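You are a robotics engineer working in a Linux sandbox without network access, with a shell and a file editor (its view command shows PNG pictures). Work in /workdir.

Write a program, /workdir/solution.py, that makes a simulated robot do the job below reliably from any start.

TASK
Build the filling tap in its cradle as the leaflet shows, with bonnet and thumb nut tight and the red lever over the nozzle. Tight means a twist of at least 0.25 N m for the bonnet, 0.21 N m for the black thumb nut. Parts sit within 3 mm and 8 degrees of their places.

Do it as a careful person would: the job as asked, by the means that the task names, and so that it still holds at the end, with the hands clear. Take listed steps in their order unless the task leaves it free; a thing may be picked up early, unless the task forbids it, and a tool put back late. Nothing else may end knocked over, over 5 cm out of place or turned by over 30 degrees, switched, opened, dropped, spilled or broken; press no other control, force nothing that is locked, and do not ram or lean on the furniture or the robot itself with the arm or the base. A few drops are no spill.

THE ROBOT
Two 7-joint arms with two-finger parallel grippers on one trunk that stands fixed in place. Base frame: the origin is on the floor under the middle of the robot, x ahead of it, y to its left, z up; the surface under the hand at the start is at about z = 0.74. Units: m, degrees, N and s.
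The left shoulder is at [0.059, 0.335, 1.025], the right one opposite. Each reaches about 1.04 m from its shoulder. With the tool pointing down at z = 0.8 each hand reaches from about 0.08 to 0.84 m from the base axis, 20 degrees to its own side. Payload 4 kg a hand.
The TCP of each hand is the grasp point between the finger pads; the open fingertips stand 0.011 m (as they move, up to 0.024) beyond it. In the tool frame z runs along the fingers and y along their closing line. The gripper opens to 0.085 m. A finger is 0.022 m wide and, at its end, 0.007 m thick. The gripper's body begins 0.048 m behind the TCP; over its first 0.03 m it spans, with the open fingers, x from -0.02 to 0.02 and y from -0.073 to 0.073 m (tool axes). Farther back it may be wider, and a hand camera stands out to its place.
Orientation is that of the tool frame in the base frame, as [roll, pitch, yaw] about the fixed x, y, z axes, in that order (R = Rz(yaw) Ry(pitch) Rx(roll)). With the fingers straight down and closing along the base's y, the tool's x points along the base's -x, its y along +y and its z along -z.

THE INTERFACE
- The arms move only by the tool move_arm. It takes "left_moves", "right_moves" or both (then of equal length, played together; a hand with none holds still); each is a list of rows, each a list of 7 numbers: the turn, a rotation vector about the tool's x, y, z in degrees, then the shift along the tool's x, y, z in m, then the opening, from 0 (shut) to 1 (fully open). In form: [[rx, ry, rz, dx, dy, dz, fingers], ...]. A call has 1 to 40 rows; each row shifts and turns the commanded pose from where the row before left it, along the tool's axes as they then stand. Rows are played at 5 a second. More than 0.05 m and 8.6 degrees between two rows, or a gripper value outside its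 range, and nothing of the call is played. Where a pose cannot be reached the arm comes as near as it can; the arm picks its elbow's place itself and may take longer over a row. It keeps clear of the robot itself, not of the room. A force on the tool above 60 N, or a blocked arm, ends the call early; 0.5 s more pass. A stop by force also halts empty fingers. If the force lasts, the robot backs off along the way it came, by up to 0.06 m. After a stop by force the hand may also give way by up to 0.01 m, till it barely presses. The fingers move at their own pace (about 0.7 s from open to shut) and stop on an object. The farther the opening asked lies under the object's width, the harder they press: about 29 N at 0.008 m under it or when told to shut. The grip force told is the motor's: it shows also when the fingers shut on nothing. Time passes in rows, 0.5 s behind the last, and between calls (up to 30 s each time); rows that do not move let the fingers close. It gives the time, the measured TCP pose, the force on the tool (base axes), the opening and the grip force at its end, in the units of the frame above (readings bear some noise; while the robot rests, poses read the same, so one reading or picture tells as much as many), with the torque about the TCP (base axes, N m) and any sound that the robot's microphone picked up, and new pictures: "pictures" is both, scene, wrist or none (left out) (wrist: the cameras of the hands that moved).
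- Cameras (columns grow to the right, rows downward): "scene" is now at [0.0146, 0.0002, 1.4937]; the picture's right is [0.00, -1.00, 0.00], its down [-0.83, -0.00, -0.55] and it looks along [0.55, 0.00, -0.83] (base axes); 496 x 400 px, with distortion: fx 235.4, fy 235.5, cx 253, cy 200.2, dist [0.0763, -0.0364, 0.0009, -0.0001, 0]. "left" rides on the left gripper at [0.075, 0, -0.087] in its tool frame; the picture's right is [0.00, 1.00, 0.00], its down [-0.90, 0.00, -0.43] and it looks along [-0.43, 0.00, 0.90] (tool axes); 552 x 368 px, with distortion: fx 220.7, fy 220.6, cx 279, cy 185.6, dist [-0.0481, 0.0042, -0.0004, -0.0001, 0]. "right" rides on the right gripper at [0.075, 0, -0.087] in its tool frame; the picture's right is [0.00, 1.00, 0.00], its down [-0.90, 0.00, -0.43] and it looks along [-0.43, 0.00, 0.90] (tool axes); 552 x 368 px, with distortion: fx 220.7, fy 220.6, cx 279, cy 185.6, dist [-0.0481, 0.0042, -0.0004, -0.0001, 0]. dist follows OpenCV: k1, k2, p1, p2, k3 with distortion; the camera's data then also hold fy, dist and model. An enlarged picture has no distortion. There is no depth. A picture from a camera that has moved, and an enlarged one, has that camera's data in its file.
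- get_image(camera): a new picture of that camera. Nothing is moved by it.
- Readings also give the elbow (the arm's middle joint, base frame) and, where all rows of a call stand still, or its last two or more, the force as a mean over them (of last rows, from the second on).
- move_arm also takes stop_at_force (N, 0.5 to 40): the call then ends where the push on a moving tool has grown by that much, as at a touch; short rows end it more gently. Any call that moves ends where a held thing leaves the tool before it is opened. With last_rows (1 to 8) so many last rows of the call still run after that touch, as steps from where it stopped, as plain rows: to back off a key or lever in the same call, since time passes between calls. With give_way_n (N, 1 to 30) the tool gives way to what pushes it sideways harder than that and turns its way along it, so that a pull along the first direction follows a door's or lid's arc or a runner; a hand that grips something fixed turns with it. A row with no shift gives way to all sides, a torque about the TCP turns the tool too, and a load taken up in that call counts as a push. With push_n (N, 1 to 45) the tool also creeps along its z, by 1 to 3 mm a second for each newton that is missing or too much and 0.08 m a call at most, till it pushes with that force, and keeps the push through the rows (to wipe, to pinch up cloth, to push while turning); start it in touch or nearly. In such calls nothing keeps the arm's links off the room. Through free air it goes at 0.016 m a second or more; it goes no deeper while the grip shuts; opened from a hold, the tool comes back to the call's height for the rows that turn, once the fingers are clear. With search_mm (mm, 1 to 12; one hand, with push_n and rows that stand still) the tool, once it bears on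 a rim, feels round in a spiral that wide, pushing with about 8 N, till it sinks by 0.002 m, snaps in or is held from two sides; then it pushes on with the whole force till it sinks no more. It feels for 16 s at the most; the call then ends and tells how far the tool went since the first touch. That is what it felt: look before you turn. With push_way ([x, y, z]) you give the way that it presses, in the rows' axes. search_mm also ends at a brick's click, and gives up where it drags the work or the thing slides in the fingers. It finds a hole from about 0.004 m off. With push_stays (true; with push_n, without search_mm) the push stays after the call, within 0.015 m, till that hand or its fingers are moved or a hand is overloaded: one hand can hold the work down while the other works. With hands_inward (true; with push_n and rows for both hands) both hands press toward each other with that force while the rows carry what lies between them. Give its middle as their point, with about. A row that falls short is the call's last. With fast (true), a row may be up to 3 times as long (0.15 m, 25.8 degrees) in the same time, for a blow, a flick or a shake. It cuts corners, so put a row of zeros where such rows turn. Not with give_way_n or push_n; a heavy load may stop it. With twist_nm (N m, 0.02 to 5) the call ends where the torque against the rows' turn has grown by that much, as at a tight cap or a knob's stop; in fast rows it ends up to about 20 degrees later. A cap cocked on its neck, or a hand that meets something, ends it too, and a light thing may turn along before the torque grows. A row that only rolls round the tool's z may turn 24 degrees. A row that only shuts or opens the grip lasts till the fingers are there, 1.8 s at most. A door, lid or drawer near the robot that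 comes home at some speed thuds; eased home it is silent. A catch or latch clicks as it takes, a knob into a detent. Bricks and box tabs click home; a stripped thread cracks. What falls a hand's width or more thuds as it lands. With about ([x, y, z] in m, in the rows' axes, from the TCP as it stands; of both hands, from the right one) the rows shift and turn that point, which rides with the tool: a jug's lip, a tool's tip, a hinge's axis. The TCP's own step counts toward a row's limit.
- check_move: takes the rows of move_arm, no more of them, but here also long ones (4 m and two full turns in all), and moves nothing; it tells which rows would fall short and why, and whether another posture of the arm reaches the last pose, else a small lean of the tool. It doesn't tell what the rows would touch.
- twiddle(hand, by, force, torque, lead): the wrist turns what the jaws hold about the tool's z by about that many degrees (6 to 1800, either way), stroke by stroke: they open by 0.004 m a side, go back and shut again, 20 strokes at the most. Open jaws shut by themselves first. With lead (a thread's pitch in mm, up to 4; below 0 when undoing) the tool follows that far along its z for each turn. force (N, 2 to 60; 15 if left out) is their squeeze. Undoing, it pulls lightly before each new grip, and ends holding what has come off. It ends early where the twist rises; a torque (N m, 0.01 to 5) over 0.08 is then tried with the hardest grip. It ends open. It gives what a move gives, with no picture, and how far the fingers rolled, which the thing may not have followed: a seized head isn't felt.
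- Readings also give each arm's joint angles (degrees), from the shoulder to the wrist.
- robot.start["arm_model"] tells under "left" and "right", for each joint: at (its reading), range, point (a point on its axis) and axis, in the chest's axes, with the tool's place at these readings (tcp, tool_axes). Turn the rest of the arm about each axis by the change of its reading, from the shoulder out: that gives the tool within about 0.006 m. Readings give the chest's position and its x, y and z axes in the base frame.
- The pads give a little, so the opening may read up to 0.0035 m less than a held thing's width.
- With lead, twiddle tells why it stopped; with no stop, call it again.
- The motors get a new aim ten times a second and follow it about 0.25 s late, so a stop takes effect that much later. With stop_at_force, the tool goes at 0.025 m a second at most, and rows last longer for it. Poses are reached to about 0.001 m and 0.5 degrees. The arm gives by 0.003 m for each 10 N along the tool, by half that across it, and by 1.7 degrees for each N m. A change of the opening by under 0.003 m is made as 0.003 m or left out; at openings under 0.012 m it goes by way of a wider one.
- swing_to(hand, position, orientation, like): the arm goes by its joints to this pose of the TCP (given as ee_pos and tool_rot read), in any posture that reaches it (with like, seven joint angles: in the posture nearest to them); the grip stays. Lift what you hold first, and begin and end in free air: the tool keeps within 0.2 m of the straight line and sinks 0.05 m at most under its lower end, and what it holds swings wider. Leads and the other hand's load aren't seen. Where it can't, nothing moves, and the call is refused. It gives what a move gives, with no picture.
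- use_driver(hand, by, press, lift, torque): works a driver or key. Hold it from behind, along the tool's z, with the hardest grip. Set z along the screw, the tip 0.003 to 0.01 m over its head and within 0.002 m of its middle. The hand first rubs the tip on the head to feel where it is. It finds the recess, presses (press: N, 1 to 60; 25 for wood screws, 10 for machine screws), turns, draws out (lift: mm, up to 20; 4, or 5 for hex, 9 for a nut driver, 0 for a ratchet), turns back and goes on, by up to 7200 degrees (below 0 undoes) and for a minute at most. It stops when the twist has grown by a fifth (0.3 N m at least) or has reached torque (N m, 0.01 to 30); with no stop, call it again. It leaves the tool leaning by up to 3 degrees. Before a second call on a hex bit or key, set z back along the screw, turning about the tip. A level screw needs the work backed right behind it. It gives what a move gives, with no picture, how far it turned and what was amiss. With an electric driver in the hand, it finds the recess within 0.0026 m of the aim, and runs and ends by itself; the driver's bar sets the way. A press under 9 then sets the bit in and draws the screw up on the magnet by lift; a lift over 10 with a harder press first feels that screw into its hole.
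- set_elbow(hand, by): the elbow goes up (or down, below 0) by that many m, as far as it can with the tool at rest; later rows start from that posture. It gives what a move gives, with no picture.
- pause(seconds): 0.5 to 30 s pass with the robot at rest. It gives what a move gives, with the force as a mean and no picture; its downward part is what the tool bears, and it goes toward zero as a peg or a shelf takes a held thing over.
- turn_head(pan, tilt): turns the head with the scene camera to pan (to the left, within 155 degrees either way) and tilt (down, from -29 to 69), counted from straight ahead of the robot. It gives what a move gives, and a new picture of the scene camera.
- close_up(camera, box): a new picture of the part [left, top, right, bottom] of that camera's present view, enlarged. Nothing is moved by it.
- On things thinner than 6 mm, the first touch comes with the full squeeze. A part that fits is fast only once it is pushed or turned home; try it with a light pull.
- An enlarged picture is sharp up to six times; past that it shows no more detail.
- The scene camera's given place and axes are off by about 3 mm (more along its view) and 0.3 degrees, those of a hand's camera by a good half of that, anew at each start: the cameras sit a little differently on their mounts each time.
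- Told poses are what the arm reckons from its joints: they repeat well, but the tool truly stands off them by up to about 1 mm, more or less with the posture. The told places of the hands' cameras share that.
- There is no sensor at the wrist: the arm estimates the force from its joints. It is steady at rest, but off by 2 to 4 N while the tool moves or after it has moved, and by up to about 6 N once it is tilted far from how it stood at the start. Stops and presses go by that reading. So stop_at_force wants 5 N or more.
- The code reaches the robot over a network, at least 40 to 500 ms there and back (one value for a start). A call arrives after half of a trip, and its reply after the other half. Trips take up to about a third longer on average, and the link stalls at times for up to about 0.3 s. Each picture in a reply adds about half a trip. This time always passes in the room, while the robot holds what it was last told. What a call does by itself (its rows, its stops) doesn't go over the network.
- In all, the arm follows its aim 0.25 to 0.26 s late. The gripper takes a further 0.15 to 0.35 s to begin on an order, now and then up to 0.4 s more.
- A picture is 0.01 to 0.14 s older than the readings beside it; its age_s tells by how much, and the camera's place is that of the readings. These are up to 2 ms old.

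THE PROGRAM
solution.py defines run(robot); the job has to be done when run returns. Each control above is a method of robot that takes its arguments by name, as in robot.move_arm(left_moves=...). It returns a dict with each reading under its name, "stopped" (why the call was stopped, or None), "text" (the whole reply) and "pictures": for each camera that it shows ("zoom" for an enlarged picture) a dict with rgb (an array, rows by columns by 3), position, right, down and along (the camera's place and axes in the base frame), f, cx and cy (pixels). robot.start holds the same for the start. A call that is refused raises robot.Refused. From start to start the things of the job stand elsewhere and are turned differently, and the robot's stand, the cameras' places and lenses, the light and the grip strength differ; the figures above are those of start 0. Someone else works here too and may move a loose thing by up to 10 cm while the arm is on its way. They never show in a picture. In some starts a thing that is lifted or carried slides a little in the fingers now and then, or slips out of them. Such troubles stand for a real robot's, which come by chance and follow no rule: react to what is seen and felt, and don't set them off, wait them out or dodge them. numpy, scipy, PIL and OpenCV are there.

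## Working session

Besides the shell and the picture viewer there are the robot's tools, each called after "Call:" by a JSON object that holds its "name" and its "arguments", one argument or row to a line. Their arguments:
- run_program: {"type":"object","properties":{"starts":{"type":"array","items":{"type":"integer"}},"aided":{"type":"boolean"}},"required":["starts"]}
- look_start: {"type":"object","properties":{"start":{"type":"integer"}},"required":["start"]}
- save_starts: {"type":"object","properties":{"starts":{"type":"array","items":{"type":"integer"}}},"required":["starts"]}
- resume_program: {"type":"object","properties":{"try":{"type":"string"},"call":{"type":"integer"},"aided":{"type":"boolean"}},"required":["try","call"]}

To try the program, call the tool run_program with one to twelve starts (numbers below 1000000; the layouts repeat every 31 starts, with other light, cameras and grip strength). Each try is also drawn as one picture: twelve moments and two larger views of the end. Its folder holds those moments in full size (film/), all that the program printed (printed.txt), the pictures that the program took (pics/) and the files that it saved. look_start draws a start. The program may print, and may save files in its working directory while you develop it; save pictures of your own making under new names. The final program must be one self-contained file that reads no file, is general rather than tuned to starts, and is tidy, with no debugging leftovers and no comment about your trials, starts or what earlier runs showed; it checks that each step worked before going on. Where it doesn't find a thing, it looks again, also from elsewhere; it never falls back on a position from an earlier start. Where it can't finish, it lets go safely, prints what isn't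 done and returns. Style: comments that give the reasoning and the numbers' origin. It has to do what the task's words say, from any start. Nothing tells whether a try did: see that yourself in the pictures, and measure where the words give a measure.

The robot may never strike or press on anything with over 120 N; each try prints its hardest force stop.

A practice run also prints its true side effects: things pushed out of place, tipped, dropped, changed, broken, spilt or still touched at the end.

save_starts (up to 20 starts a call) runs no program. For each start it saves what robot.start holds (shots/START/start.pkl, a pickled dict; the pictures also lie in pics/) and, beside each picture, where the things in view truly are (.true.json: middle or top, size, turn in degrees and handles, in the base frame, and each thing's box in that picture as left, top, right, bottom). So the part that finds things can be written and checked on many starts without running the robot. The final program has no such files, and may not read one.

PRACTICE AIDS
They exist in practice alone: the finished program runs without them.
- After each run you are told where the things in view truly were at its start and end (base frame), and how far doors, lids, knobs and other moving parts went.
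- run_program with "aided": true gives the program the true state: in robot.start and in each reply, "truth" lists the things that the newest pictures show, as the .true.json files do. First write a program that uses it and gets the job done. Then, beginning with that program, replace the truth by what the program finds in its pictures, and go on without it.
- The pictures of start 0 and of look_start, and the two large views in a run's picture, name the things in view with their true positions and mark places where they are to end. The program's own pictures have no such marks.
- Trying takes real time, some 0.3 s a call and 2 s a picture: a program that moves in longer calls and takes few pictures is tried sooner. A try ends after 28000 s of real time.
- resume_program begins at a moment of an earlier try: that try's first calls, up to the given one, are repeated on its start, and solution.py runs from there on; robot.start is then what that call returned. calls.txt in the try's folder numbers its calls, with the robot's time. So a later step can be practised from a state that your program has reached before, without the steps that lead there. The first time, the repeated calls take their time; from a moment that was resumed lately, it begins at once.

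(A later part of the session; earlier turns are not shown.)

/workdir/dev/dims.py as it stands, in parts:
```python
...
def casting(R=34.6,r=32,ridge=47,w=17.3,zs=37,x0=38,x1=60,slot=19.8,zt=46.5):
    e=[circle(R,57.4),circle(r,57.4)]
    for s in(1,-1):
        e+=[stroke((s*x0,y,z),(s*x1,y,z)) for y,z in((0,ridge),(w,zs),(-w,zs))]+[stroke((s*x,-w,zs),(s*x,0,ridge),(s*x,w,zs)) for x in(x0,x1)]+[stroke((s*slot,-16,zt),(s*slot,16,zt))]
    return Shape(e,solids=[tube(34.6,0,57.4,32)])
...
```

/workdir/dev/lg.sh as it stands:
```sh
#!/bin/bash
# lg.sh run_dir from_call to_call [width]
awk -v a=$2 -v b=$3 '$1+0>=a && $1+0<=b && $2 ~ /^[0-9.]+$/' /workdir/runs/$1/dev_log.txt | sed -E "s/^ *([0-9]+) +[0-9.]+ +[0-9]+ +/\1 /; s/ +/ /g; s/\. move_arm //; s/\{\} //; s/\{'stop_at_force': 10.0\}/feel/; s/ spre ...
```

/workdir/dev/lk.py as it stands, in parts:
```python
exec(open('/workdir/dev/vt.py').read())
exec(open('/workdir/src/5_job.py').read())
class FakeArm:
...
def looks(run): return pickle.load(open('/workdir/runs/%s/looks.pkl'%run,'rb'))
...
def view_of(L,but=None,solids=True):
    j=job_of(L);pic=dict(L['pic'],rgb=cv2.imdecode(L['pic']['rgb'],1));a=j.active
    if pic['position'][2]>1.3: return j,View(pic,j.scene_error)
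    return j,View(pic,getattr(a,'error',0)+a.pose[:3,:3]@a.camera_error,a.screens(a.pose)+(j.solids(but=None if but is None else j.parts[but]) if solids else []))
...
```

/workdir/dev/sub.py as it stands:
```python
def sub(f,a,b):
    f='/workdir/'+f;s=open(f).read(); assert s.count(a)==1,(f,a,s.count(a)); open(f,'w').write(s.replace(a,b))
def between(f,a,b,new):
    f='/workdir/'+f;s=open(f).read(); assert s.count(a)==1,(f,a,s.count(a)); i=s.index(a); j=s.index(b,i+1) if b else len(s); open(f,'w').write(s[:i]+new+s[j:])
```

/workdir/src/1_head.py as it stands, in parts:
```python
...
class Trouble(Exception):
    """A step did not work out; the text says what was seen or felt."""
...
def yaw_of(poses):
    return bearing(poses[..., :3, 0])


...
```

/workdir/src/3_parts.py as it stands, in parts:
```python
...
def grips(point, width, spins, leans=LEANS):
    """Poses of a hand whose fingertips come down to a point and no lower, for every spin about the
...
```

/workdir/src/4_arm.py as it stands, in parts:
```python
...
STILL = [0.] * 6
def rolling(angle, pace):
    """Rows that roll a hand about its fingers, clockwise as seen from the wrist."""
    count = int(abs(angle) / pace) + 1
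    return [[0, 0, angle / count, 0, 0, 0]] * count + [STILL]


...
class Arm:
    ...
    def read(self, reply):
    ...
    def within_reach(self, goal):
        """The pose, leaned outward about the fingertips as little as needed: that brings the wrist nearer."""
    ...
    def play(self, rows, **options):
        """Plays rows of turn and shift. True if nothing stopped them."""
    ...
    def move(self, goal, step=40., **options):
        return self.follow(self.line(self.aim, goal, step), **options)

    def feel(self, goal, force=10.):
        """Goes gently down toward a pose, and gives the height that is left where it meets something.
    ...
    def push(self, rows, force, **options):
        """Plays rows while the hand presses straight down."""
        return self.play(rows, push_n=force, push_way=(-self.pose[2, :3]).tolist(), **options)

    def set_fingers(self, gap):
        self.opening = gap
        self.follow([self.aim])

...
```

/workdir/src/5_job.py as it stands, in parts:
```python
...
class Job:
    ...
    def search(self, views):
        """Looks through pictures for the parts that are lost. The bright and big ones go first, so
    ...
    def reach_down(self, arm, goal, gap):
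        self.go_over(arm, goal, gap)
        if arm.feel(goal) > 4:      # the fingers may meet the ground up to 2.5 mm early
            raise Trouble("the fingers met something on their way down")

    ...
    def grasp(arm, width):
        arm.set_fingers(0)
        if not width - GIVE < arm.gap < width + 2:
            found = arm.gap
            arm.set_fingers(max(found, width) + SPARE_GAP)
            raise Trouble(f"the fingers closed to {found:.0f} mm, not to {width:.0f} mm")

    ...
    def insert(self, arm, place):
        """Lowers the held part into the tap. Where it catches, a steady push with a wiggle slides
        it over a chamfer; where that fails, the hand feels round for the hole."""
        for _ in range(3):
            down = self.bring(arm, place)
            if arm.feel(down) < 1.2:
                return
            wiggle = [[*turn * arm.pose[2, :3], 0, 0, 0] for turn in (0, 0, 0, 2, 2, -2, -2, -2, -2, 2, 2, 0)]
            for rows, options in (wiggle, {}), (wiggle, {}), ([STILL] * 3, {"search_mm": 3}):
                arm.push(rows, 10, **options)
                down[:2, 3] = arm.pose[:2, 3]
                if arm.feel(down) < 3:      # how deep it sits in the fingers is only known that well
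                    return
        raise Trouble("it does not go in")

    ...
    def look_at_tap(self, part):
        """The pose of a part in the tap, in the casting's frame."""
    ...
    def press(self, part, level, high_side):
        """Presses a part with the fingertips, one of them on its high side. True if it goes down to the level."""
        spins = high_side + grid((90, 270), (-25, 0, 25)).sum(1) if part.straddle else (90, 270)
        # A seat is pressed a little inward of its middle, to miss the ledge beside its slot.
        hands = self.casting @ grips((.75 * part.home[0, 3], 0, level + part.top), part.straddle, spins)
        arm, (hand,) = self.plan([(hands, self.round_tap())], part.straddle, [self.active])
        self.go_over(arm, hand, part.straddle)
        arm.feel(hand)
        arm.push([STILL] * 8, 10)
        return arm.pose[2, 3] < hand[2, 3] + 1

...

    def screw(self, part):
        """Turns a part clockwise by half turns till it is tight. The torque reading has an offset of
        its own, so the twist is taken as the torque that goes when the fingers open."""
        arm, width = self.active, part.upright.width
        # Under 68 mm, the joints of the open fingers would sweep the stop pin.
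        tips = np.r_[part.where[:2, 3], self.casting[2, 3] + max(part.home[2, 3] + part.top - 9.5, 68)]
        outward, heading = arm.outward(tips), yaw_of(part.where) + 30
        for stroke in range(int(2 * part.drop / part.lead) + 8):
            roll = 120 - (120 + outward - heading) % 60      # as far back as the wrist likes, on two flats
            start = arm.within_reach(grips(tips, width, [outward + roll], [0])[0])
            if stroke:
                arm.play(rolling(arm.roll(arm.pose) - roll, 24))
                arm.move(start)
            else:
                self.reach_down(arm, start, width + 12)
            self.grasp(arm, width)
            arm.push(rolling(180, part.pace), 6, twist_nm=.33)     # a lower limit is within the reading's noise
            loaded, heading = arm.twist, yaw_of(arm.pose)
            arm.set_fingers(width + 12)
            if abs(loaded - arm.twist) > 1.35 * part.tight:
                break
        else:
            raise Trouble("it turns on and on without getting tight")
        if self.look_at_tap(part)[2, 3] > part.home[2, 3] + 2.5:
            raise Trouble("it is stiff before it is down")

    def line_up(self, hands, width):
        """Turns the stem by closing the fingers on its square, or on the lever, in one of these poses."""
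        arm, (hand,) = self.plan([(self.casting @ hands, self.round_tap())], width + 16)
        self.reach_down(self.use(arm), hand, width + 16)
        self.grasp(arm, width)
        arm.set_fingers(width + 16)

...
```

```bash
cd /workdir && dev/lg.sh 029_start49 250 266 130 | grep -v "plan\|^[0-9]* >" | cut -c1-125; echo; dev/lg.sh 029_start31 119 142 130 | grep -v "plan\|^[0-9]* >\|TRUE ball\|TRUE stem" | cut -c1-125; echo; dev/lg.sh 029_start31 312 336 130 | grep -v "plan\|^[0-9]* >\|TRUE ball" | cut -c1-125
```

```text
250 l 2 tcp [-83.67 -148.2 27.03] h 59.9 lean 0.2 gap 20.2 F [-1.2 2.4 0.] Mz 0.10 
251 l 10 tcp [-84.67 -147.7 150.93] h 59.9 lean 0.2 gap 20.2 F [-0.4 1.4 0.2] Mz -0.11 
252 l 5 tcp [-11.81 -21.99 149.83] h 59.9 lean 0.1 gap 20.2 F [-1.3 1. -0.7] Mz -0.04 
253 fit#84 yellow packing 0.63 [-11.94 -22.72 121.84 0.22 -0.05 0.09]
253 fit#85 yellow packing 0.63 [-11.86 -22.6 121.99 -1.02 -0.25 0.65]
253 held [-1.23 -0.27 27.99 60. 0. 180.]
253 TRUE stem packing [-12.9 -22.49 128.] yaw 116.0 tilt 0 z [123. 133.] cast -89.0
254 fit#86 CASTING 0.72 [0.83 0.34 0. 0.89 0. 0.]
255 l 2 tcp [1.62 0.99 151.23] h 60.4 lean 0.3 gap 20.2 F [-1.3 1.1 0.] Mz 0.05 
256 l 4 feel tcp [1.02 0.69 138.03] h 60.4 lean 0.2 gap 20.2 F [0.4 0.7 0.8] Mz 0.08 
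256 < bring [1.66 1.28 101.29 60.89 0. 180.]
257 l 9 feel tcp [1.13 1.89 111.73] h 60.4 lean 0.2 gap 20.2 F [-0.3 1.6 -1.2] Mz -0.02 STOP row 9 F changed by as much as wa
258 l 4 feel tcp [1.03 1.69 110.23] h 60.4 lean 0.2 gap 20.2 F [-1. 1.2 -1.3] Mz 0.18 STOP row 4 F changed by as much as was 
259 l 12 {'push_n': 10} tcp [0.82 1.09 99.33] h 60.3 lean 0.2 gap 20.2 F [-7.8 6.1 10.8] Mz -0.03 
260 l 2 feel tcp [0.92 1.19 99.33] h 60.6 lean 0.1 gap 20.2 F [-6.6 5.3 7.7] Mz -0.08 
261 l 2 tcp [0.92 1.09 99.43] h 60.6 lean 0.2 gap 24.8 F [-1.1 2.1 -0.3] Mz -0.04 
262 l 5 tcp [0.49 1.87 142.63] h 60.0 lean 0.2 gap 24.8 F [-1.5 1.6 -1.2] Mz -0.09 
263 l 2 tcp [-6.58 -12.75 146.73] h 60.0 lean 0.1 gap 60.8 F [-0.3 0.6 -0.4] Mz -0.09 
265 l 14 tcp [14.41 -5.4 147.43] h 160.0 lean 0.0 gap 60.8 F [0.7 1.1 0.] Mz -0.15 
266 fit#87 yellow packing 0.58 [1. 0.43 66.62 0.86 0.84 -1.99]
266 fit#88 yellow packing 0.59 [1.41 -0.24 66.97 1.07 -1.7 -6.]
266 < look_at_tap [0.17 0.09 66.62 -0.03 0.84 -1.99]
266 TRUE ball stem [0.5 -1. 55.] yaw 5.0 tilt 0 z [5. 106.] cast -90.0
266 TRUE stem packing [0.5 0. 72.] yaw 116.0 tilt 0 z [67. 77.] cast -90.0
266 TROUBLE fetch it lies under something else
266 TROUBLE fetch it lies under something else
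266 TROUBLE set_aside it lies under something else

119 l 2 tcp [-216.45 73.86 29.63] h 90.8 lean 0.4 gap 8.4 F [0.7 -0.1 -0.6] Mz 0.07 
120 l 9 tcp [-217.05 74.35 147.23] h 90.9 lean 0.2 gap 8.4 F [0.4 0.6 0.6] Mz 0.07 
121 l 7 tcp [-18.27 -31.52 147.63] h 104.7 lean 0.2 gap 8.4 F [-0.6 -0.3 1.2] Mz 0.00 
122 fit#60 red gasket 0.61 [5.92 -25.94 125.97 14.3 -0.1 -0.2]
122 fit#61 red gasket 0.64 [5.82 -25.81 126.08 12.59 -0.34 0.46]
122 held [-0.53 24.89 21.71 90. 0. 180.]
122 TRUE bonnet gasket [5.5 -25. 128.] yaw 14.0 tilt 1 z [126. 130.] cast -90.0
123 fit#62 CASTING 0.70 [0.31 -0.27 0. -0.49 0. 0.]
124 l 2 tcp [-24.93 -6.03 147.33] h 105.1 lean 0.1 gap 8.4 F [-0.8 -0.1 -0.1] Mz -0.01 
125 l 5 feel tcp [-23.74 -5.53 131.63] h 105.1 lean 0.1 gap 8.4 F [-2.1 -1.7 0.1] Mz 0.00 
125 < bring [-23.92 -5.99 92.21 104.51 0. 180.]
126 l 9 feel tcp [-24.23 -6.03 92.53] h 104.6 lean 0.0 gap 8.4 F [-0.3 0. 0.8] Mz 0.07 
127 l 2 tcp [-24.23 -6.03 92.43] h 104.6 lean 0.1 gap 13.2 F [-0.4 0. 0.8] Mz 0.06 
128 l 5 tcp [-25.05 -5.74 147.43] h 104.8 lean 0.1 gap 13.2 F [-0.2 -0.3 -0.4] Mz 0.02 
129 l 2 tcp [3.79 -15.09 147.03] h 103.3 lean 0.1 gap 60.4 F [0.5 -0.1 0.1] Mz 0.01 
131 l 14 tcp [-14.88 -0.19 146.53] h 3.5 lean 0.1 gap 60.4 F [-0.6 -0.9 0.6] Mz 0.07 
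132 fit#63 red gasket 0.44 [-1.1 -0.09 47.5 -0.56 1.97 -2.01]
132 fit#64 red gasket 0.62 [-0.96 -0.19 51.36 -0.82 10.74 -1.8]
132 < look_at_tap [-1.26 0.06 51.36 -0.33 10.74 -1.8]
132 TRUE bonnet gasket [-0.5 0. 53.] yaw 10.0 tilt 10 z [46. 60.] cast -90.0
133 l 17 tcp [0.42 -0.11 147.33] h 124.3 lean 0.2 gap 40.4 F [0.2 1.3 -0.2] Mz 0.02 
134 l 16 feel tcp [0.91 0.29 81.23] h 124.2 lean 0.5 gap 40.4 F [-0.2 -0.4 0.8] Mz 0.00 STOP row 16 F changed by as much as w
135 l 3 feel tcp [0.61 0.39 78.73] h 124.2 lean 0.3 gap 40.8 F [0.3 0.3 7.4] Mz -0.13 
136 l 2 tcp [-0.38 -0.11 79.13] h 124.2 lean 0.1 gap 40.4 F [1.5 -0.4 1.5] Mz -0.11 
137 l 8 {'push_n': 10} tcp [0.01 0.39 76.43] h 124.2 lean 0.2 gap 41.2 F [-0.9 1. 8.4] Mz 0.01 
137 < press False
138 l 6 tcp [-0.88 0.08 140.33] h 124.2 lean 0.2 gap 40.4 F [-0.3 0.4 -0.6] Mz 0.07 
139 l 2 tcp [8.98 -12.16 146.63] h 124.2 lean 0.2 gap 60.4 F [0.1 0.5 1.4] Mz 0.06 
141 l 14 tcp [-13.15 -6.28 147.73] h 24.5 lean 0.3 gap 60.4 F [-0.9 -1. 0.6] Mz -0.02 
142 fit#65 red gasket 0.58 [-0.33 0.49 47.5 -0.51 2. -0.49]
142 fit#66 red gasket 0.59 [-0.32 0.54 47.81 -0.49 2.36 0.19]
142 < look_at_tap [-0.65 0.75 47.5 -0.02 2. -0.49]
142 TRUE bonnet gasket [-0.5 1. 50.] yaw 9.0 tilt 3 z [46. 54.] cast -90.0

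312 r 4 tcp [12.09 -21.27 146.73] h 119.8 lean 0.2 gap 21.2 F [0.3 -0.6 -0.3] Mz 0.00 
313 fit#118 washer 0.53 [11.9 -22.05 122.59 -14.9 0.21 -0.07]
313 fit#119 washer 0.52 [12.05 -22.29 122.18 -16.34 -0.06 -0.36]
313 held [-1. -0.01 24.14 135. 0. 180.]
313 TRUE lever washer [13.12 -21.94 125.] yaw -16.0 tilt 0 z [123. 126.] cast -89.0
314 fit#120 CASTING 0.68 [-0.63 -0.01 0. 0.31 0. 0.]
315 r 2 tcp [0.27 0.53 147.63] h 119.8 lean 0.2 gap 21.2 F [0.3 0.4 -0.7] Mz 0.05 
316 r 4 feel tcp [-0.23 0.84 134.33] h 119.8 lean 0.2 gap 21.2 F [0.4 -0.2 -1.1] Mz -0.12 
316 < bring [-1.13 0.85 120.84 120.31 -0. 180.]
317 r 4 feel tcp [-1.52 1.85 128.43] h 120.2 lean 0.4 gap 21.2 F [1.3 -0.1 -0.9] Mz 0.12 STOP row 4 F changed by as much as w
318 r 3 feel tcp [-1.52 1.55 127.13] h 120.2 lean 0.3 gap 21.2 F [1. -0.8 5.4] Mz 0.04 
319 r 2 tcp [-0.33 0.54 127.23] h 120.2 lean 0.1 gap 21.2 F [0.8 -0.4 -1.5] Mz -0.02 
320 r 12 {'push_n': 10} tcp [-0.62 1.64 117.53] h 119.9 lean 0.4 gap 21.2 F [0. -1.7 9.8] Mz -0.05 
321 r 2 feel tcp [-0.72 1.54 117.53] h 119.9 lean 0.1 gap 21.2 F [0.4 -0.2 6.2] Mz 0.00 
322 r 2 tcp [-0.32 1.34 116.73] h 119.9 lean 0.2 gap 26.8 F [-0.3 1. -0.7] Mz -0.07 
323 r 3 tcp [-0.99 0.7 142.13] h 119.9 lean 0.5 gap 26.8 F [0.7 1. 0.] Mz -0.08 
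324 r 2 tcp [7.99 -12.68 147.23] h 120.2 lean 0.1 gap 60.0 F [0.3 0.2 1.3] Mz -0.22 
326 r 14 tcp [-13.94 -4.49 147.43] h 20.2 lean 0.3 gap 60.0 F [1.4 0.1 -0.8] Mz 0.02 
327 fit#121 washer 0.35 [0.03 -0.68 93.7 0.26 2.01 -1.44]
327 fit#122 washer 0.47 [0.7 -0.42 96.88 -0.01 1.56 -11.64]
327 < look_at_tap [1.33 -0.42 96.88 -0.31 1.56 -11.64]
327 TRUE lever washer [1.5 0.26 96.] yaw -16.0 tilt 9 z [92. 99.] cast -89.0
328 r 17 tcp [-0.29 0.19 147.43] h 147.3 lean 0.2 gap 14.4 F [-0.1 0.7 -0.4] Mz 0.04 
329 r 7 feel tcp [-0.69 0.29 121.73] h 147.2 lean 0.2 gap 14.4 F [0.4 0.6 2.] Mz -0.08 
330 r 2 tcp [-0.2 0.09 122.13] h 147.2 lean 0.2 gap 14.4 F [0.3 0. 0.4] Mz -0.06 
331 r 8 {'push_n': 10} tcp [-1.39 0.5 120.53] h 147.2 lean 0.3 gap 14.4 F [-0.4 -0.6 11.] Mz -0.03 
331 < press True
332 r 3 tcp [-0.5 -0.41 139.13] h 147.2 lean 0.3 gap 14.4 F [0. 0.1 -0.9] Mz 0.03 
333 r 2 tcp [12.64 -7.62 146.73] h 147.0 lean 0.2 gap 60.8 F [0.6 0.7 0.1] Mz -0.01 
335 r 14 tcp [-10.49 -10.82 146.83] h 47.2 lean 0.2 gap 60.4 F [-1. 0.3 -0.8] Mz -0.13 
336 fit#123 washer 0.42 [1.29 -0.55 93.67 0.3 1.91 -0.13]
336 fit#124 washer 0.50 [0.72 -0.36 94.29 0.4 10.84 0.55]
336 < look_at_tap [1.35 -0.36 94.29 0.09 10.84 0.55]
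336 TRUE lever washer [2.5 0.24 95.] yaw -15.0 tilt 9 z [92. 99.] cast -89.0
```

```bash
cd /workdir && cat > /tmp/ed.py <<'EOF'
exec(open('/workdir/dev/sub.py').read())
f='src/5_job.py'
between(f,"    def screw(self, part):","    def line_up(",'''    def screw(self, part):
        """Turns a part clockwise till it is tight: by half turns till a rising twist ends one, and then
        by short steps, since the hand backs off after such a stop. The torque reading has an offset of
        its own, so the twist is taken as the torque that goes when the fingers open."""
        arm, width = self.active, part.upright.width
        # Under 68 mm, the joints of the open fingers would sweep the stop pin.
        tips = np.r_[part.where[:2, 3], self.casting[2, 3] + max(part.home[2, 3] + part.top - 9.5, 68)]
        outward, heading = arm.outward(tips), yaw_of(part.where) + 30
        short_steps = 0
        for stroke in range(int(2 * part.drop / part.lead) + 20):
            roll = 120 - (120 + outward - heading) % 60      # as far back as the wrist likes, on two flats
            start = arm.within_reach(grips(tips, width, [outward + roll], [0])[0])
            if stroke:
                arm.move(start)
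            else:
                self.reach_down(arm, start, width + 12)
            self.grasp(arm, width)
            if short_steps:
                short_steps -= 1
                arm.play(rolling(part.pace, 2.5) + [STILL])
            elif not arm.push(rolling(180, part.pace), 6, twist_nm=.33):     # a lower limit is within the noise
                short_steps = 6
            loaded, heading = arm.twist, yaw_of(arm.pose)
            arm.set_fingers(width + 12)
            if loaded - arm.twist > part.tight + .1:      # the difference is good to about 0.05 N m
                break
        else:
            raise Trouble("it turns on and on without getting tight")
        if self.look_at_tap(part)[2, 3] > part.home[2, 3] + 2.5:
            raise Trouble("it is stiff before it is down")

''')
sub(f,'''        it over a chamfer; where that fails, the hand feels round for the hole."""
        for _ in range(3):''','''        it over a chamfer; where that fails, the hand feels round for the hole. It may yet slide in the
        fingers on its way, so a firm stop a little short of the goal counts, and more so on later tries."""
        for short in 4.5, 6, 8:''')
sub(f,"                if arm.feel(down) < 3:      # how deep it sits in the fingers is only known that well\n","                if arm.feel(down) < short:\n")
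sub(f,"arm.push([STILL] * 8, 10)","arm.push([STILL] * 8, 14)")
EOF
python3 /tmp/ed.py
cat > /tmp/t.py <<'EOF'
exec(open('/workdir/dev/lk.py').read())
import cProfile,pstats
for run in '029_start49','029_start31':
  L=looks(run)
  idx=[i for i,l in enumerate(L) if l['pic']['position'][2]>1.3 and l['tag']=='survey']
  print(run,idx)
  for grp in idx[:3],idx[3:7]:
    if not grp: continue
    j,_=view_of(L[grp[0]]);views=[view_of(L[i])[1] for i in grp]
    _s=Job.sightings
    def sg(self,view,part,stance):
        t0=time.time();r=list(_s(self,view,part,stance));T[(part.name,stance is part.fallen)]=T.get((part.name,stance is part.fallen),[0,[]]);e=T[(part.name,stance is part.fallen)];e[0]+=time.time()-t0;e[1]+=['%.2f@%d,%d'%(x[-1],*(inv(j.site)@x[0])[:2,3]) for x in r if x[-1]>.28];return r
    T={};Job.sightings=sg;j.search(views);Job.sightings=_s
    for k,v in T.items(): print('  ',k,'%.1fs'%v[0],v[1])
EOF
python3 /tmp/t.py
```

```text
029_start49 [9, 10, 11, 12, 13, 14, 15]
   ('red lever', False) 7.2s ['0.66@103,-99', '0.76@103,-100']
   ('red gasket', False) 0.3s ['0.75@-191,75']
   ('blue seat ring', False) 2.1s ['0.54@-155,-93', '0.55@-211,-93', '0.28@-157,-94', '0.40@-212,-93', '0.38@-157,-93', '0.54@-155,-93', '0.28@-157,-94', '0.38@-157,-93']
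   ('brown collar', False) 0.3s ['0.62@63,-102', '0.64@62,-102']
   ('yellow packing', False) 0.3s ['0.70@-83,-148', '0.69@-83,-147']
   ('ball stem', False) 4.3s []
   ('ball stem', True) 34.9s ['0.29@120,-102']
   ('bonnet', False) 3.0s ['0.70@221,51']
   ('black thumb nut', False) 0.4s ['0.60@110,85', '0.64@110,85']
   ('washer', False) 0.5s ['0.66@40,-99', '0.69@40,-99']
   ('ball stem', False) 6.8s []
   ('ball stem', True) 54.5s ['0.39@-309,-96', '0.39@-309,-96', '0.37@-308,-97', '0.28@-309,-97', '0.28@-309,-97', '0.28@-309,-97', '0.31@126,-102', '0.34@122,-102']
029_start31 [9, 10, 11]
   ('red lever', False) 7.9s ['0.65@102,-99', '0.78@102,-99']
   ('red gasket', False) 0.3s ['0.74@-188,75']
   ('blue seat ring', False) 2.7s ['0.57@-208,-93', '0.49@-209,-91', '0.37@-203,-96', '0.29@-152,-91', '0.55@-154,-93', '0.48@-154,-91', '0.37@-150,-94', '0.57@-154,-93', '0.51@-154,-91', '0.41@-151,-94', '0.55@-154,-93', '0.48@-154,-91', '0.37@-150,-94']
   ('brown collar', False) 0.3s ['0.68@-133,-37', '0.67@-133,-37']
   ('yellow packing', False) 0.3s ['0.66@-87,-146', '0.65@-87,-146']
   ('ball stem', False) 6.1s ['0.41@-11,-136', '0.42@-11,-136', '0.37@-11,-136', '0.42@-11,-135', '0.36@-11,-136', '0.39@-11,-136']
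   ('ball stem', True) 39.5s ['0.30@-13,-136', '0.31@-10,-136', '0.31@-9,-133', '0.29@-12,-139']
   ('bonnet', False) 3.6s ['0.74@208,18']
   ('black thumb nut', False) 0.4s ['0.59@44,75', '0.62@44,75']
   ('washer', False) 0.6s ['0.72@39,-98', '0.72@39,-98']
```

```bash
cd /workdir && wc -l src/*.py dev/spy.py && cat mk.sh && cat src/1_head.py
```

```text
  122 src/1_head.py
  258 src/2_seeing.py
  233 src/3_parts.py
  221 src/4_arm.py
  629 src/5_job.py
  134 dev/spy.py
 1597 total
#!/bin/bash
# mk.sh [dev suffix files]: concatenates the program
cd /workdir && cat src/[1-5]_*.py "$@" > solution.py && python3 -m py_compile solution.py && rm -rf __pycache__ && wc -l solution.py
"""Builds the filling tap in its cradle, in the leaflet's order.

Lengths are in mm and angles in degrees. A pose is a 4 x 4 matrix in the robot's base frame.
The "site" is the frame of the work board: its origin lies on the board's top under the middle
of the casting's bowl, x runs along the nozzle, y toward the leaflet and z up. The sizes of the
parts and fixtures were measured in enlarged pictures; where they stand is found anew each time.
"""
from contextlib import suppress
from dataclasses import dataclass

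import cv2
import numpy as np
from numpy.linalg import inv, norm
from scipy.spatial.transform import Rotation


class Trouble(Exception):
    """A step did not work out; the text says what was seen or felt."""


class Blocked(Trouble):
    """There is no way for a hand to get at something."""


# ---------------------------------------------------------------------------- geometry

def pose(x=0., y=0., z=0., yaw=0., pitch=0., roll=0.):
    """The pose with this shift and the turn Rz(yaw) Ry(pitch) Rx(roll); arrays give many poses."""
    values = np.stack(np.broadcast_arrays(x, y, z, yaw, pitch, roll), -1).astype(float)
    flat = values.reshape(-1, 6)
    result = np.tile(np.eye(4), (len(flat), 1, 1))
    result[:, :3, :3] = Rotation.from_euler("ZYX", flat[:, 3:], degrees=True).as_matrix()
    result[:, :3, 3] = flat[:, :3]
    return result.reshape(values.shape[:-1] + (4, 4))


def carry(poses, points):
    """Points given in a pose's own frame, in the frame outside it."""
    return points @ np.swapaxes(poses[..., :3, :3], -1, -2) + poses[..., None, :3, 3]


def raised(poses, by):
    return pose(z=by) @ poses


def turned(start, vector):
    """The pose turned about its own origin by a rotation vector in the outer frame."""
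    result = start.copy()
    result[:3, :3] = Rotation.from_rotvec(vector, degrees=True).as_matrix() @ start[:3, :3]
    return result


def difference(start, end):
    """The rotation vector and the shift that lead from one pose to another, in the first's axes."""
    step = inv(start) @ end
    return Rotation.from_matrix(step[:3, :3]).as_rotvec(degrees=True), step[:3, 3]


def wrap(angle, period=360.):
    return (angle + period / 2) % period - period / 2


def bearing(vector):
    return np.degrees(np.arctan2(vector[..., 1], vector[..., 0]))


def yaw_of(poses):
    return bearing(poses[..., :3, 0])


def tilt_of(poses):
    return np.degrees(np.arccos(np.clip(poses[..., 2, 2], -1, 1)))


def unit(vectors):
    return vectors / np.maximum(norm(vectors, axis=-1, keepdims=True), 1e-9)


def grid(*axes):
    """Every combination of the values, one per row."""
    return np.stack(np.meshgrid(*axes, indexing="ij"), -1).reshape(-1, len(axes))


def span(low, high, step):
    """Even steps of at most this size from low to high, both included."""
    return np.linspace(low, high, int(np.ceil((high - low) / step)) + 1)


# Solids are functions that give the distance of points from them, below 0 inside. They tell both
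# what hides an edge from a camera and what a hand would run into.

def block(xs, ys, zs, yaw=0.):
    low, high = np.sort([xs, ys, zs]).T
    axes = pose(yaw=yaw)[:3, :3]
    return lambda points: (abs(points @ axes - (low + high) / 2) - (high - low) / 2).max(-1)


def tube(radius, bottom, top, bore=-np.inf, at=(0., 0.)):
    def distance(points):
        out = norm(points[..., :2] - at, axis=-1)
        return np.maximum(np.maximum(out - radius, bore - out),
                          np.maximum(points[..., 2] - top, bottom - points[..., 2]))
    return distance


def union(solids):
    return lambda points: np.min([solid(points) for solid in solids], axis=0)


def bounded(solid, middle, radius):
    """The same solid, quicker: far from the circle that it stands in, that circle will do."""
    def distance(points):
        result = norm(points[..., :2] - middle, axis=-1) - radius
        near = result < 15
        result[near] = solid(points[near])
        return result
    return distance


def placed(solid, where):
    back = inv(where)
    return lambda points: solid(points @ back[:3, :3].T + back[:3, 3])
```

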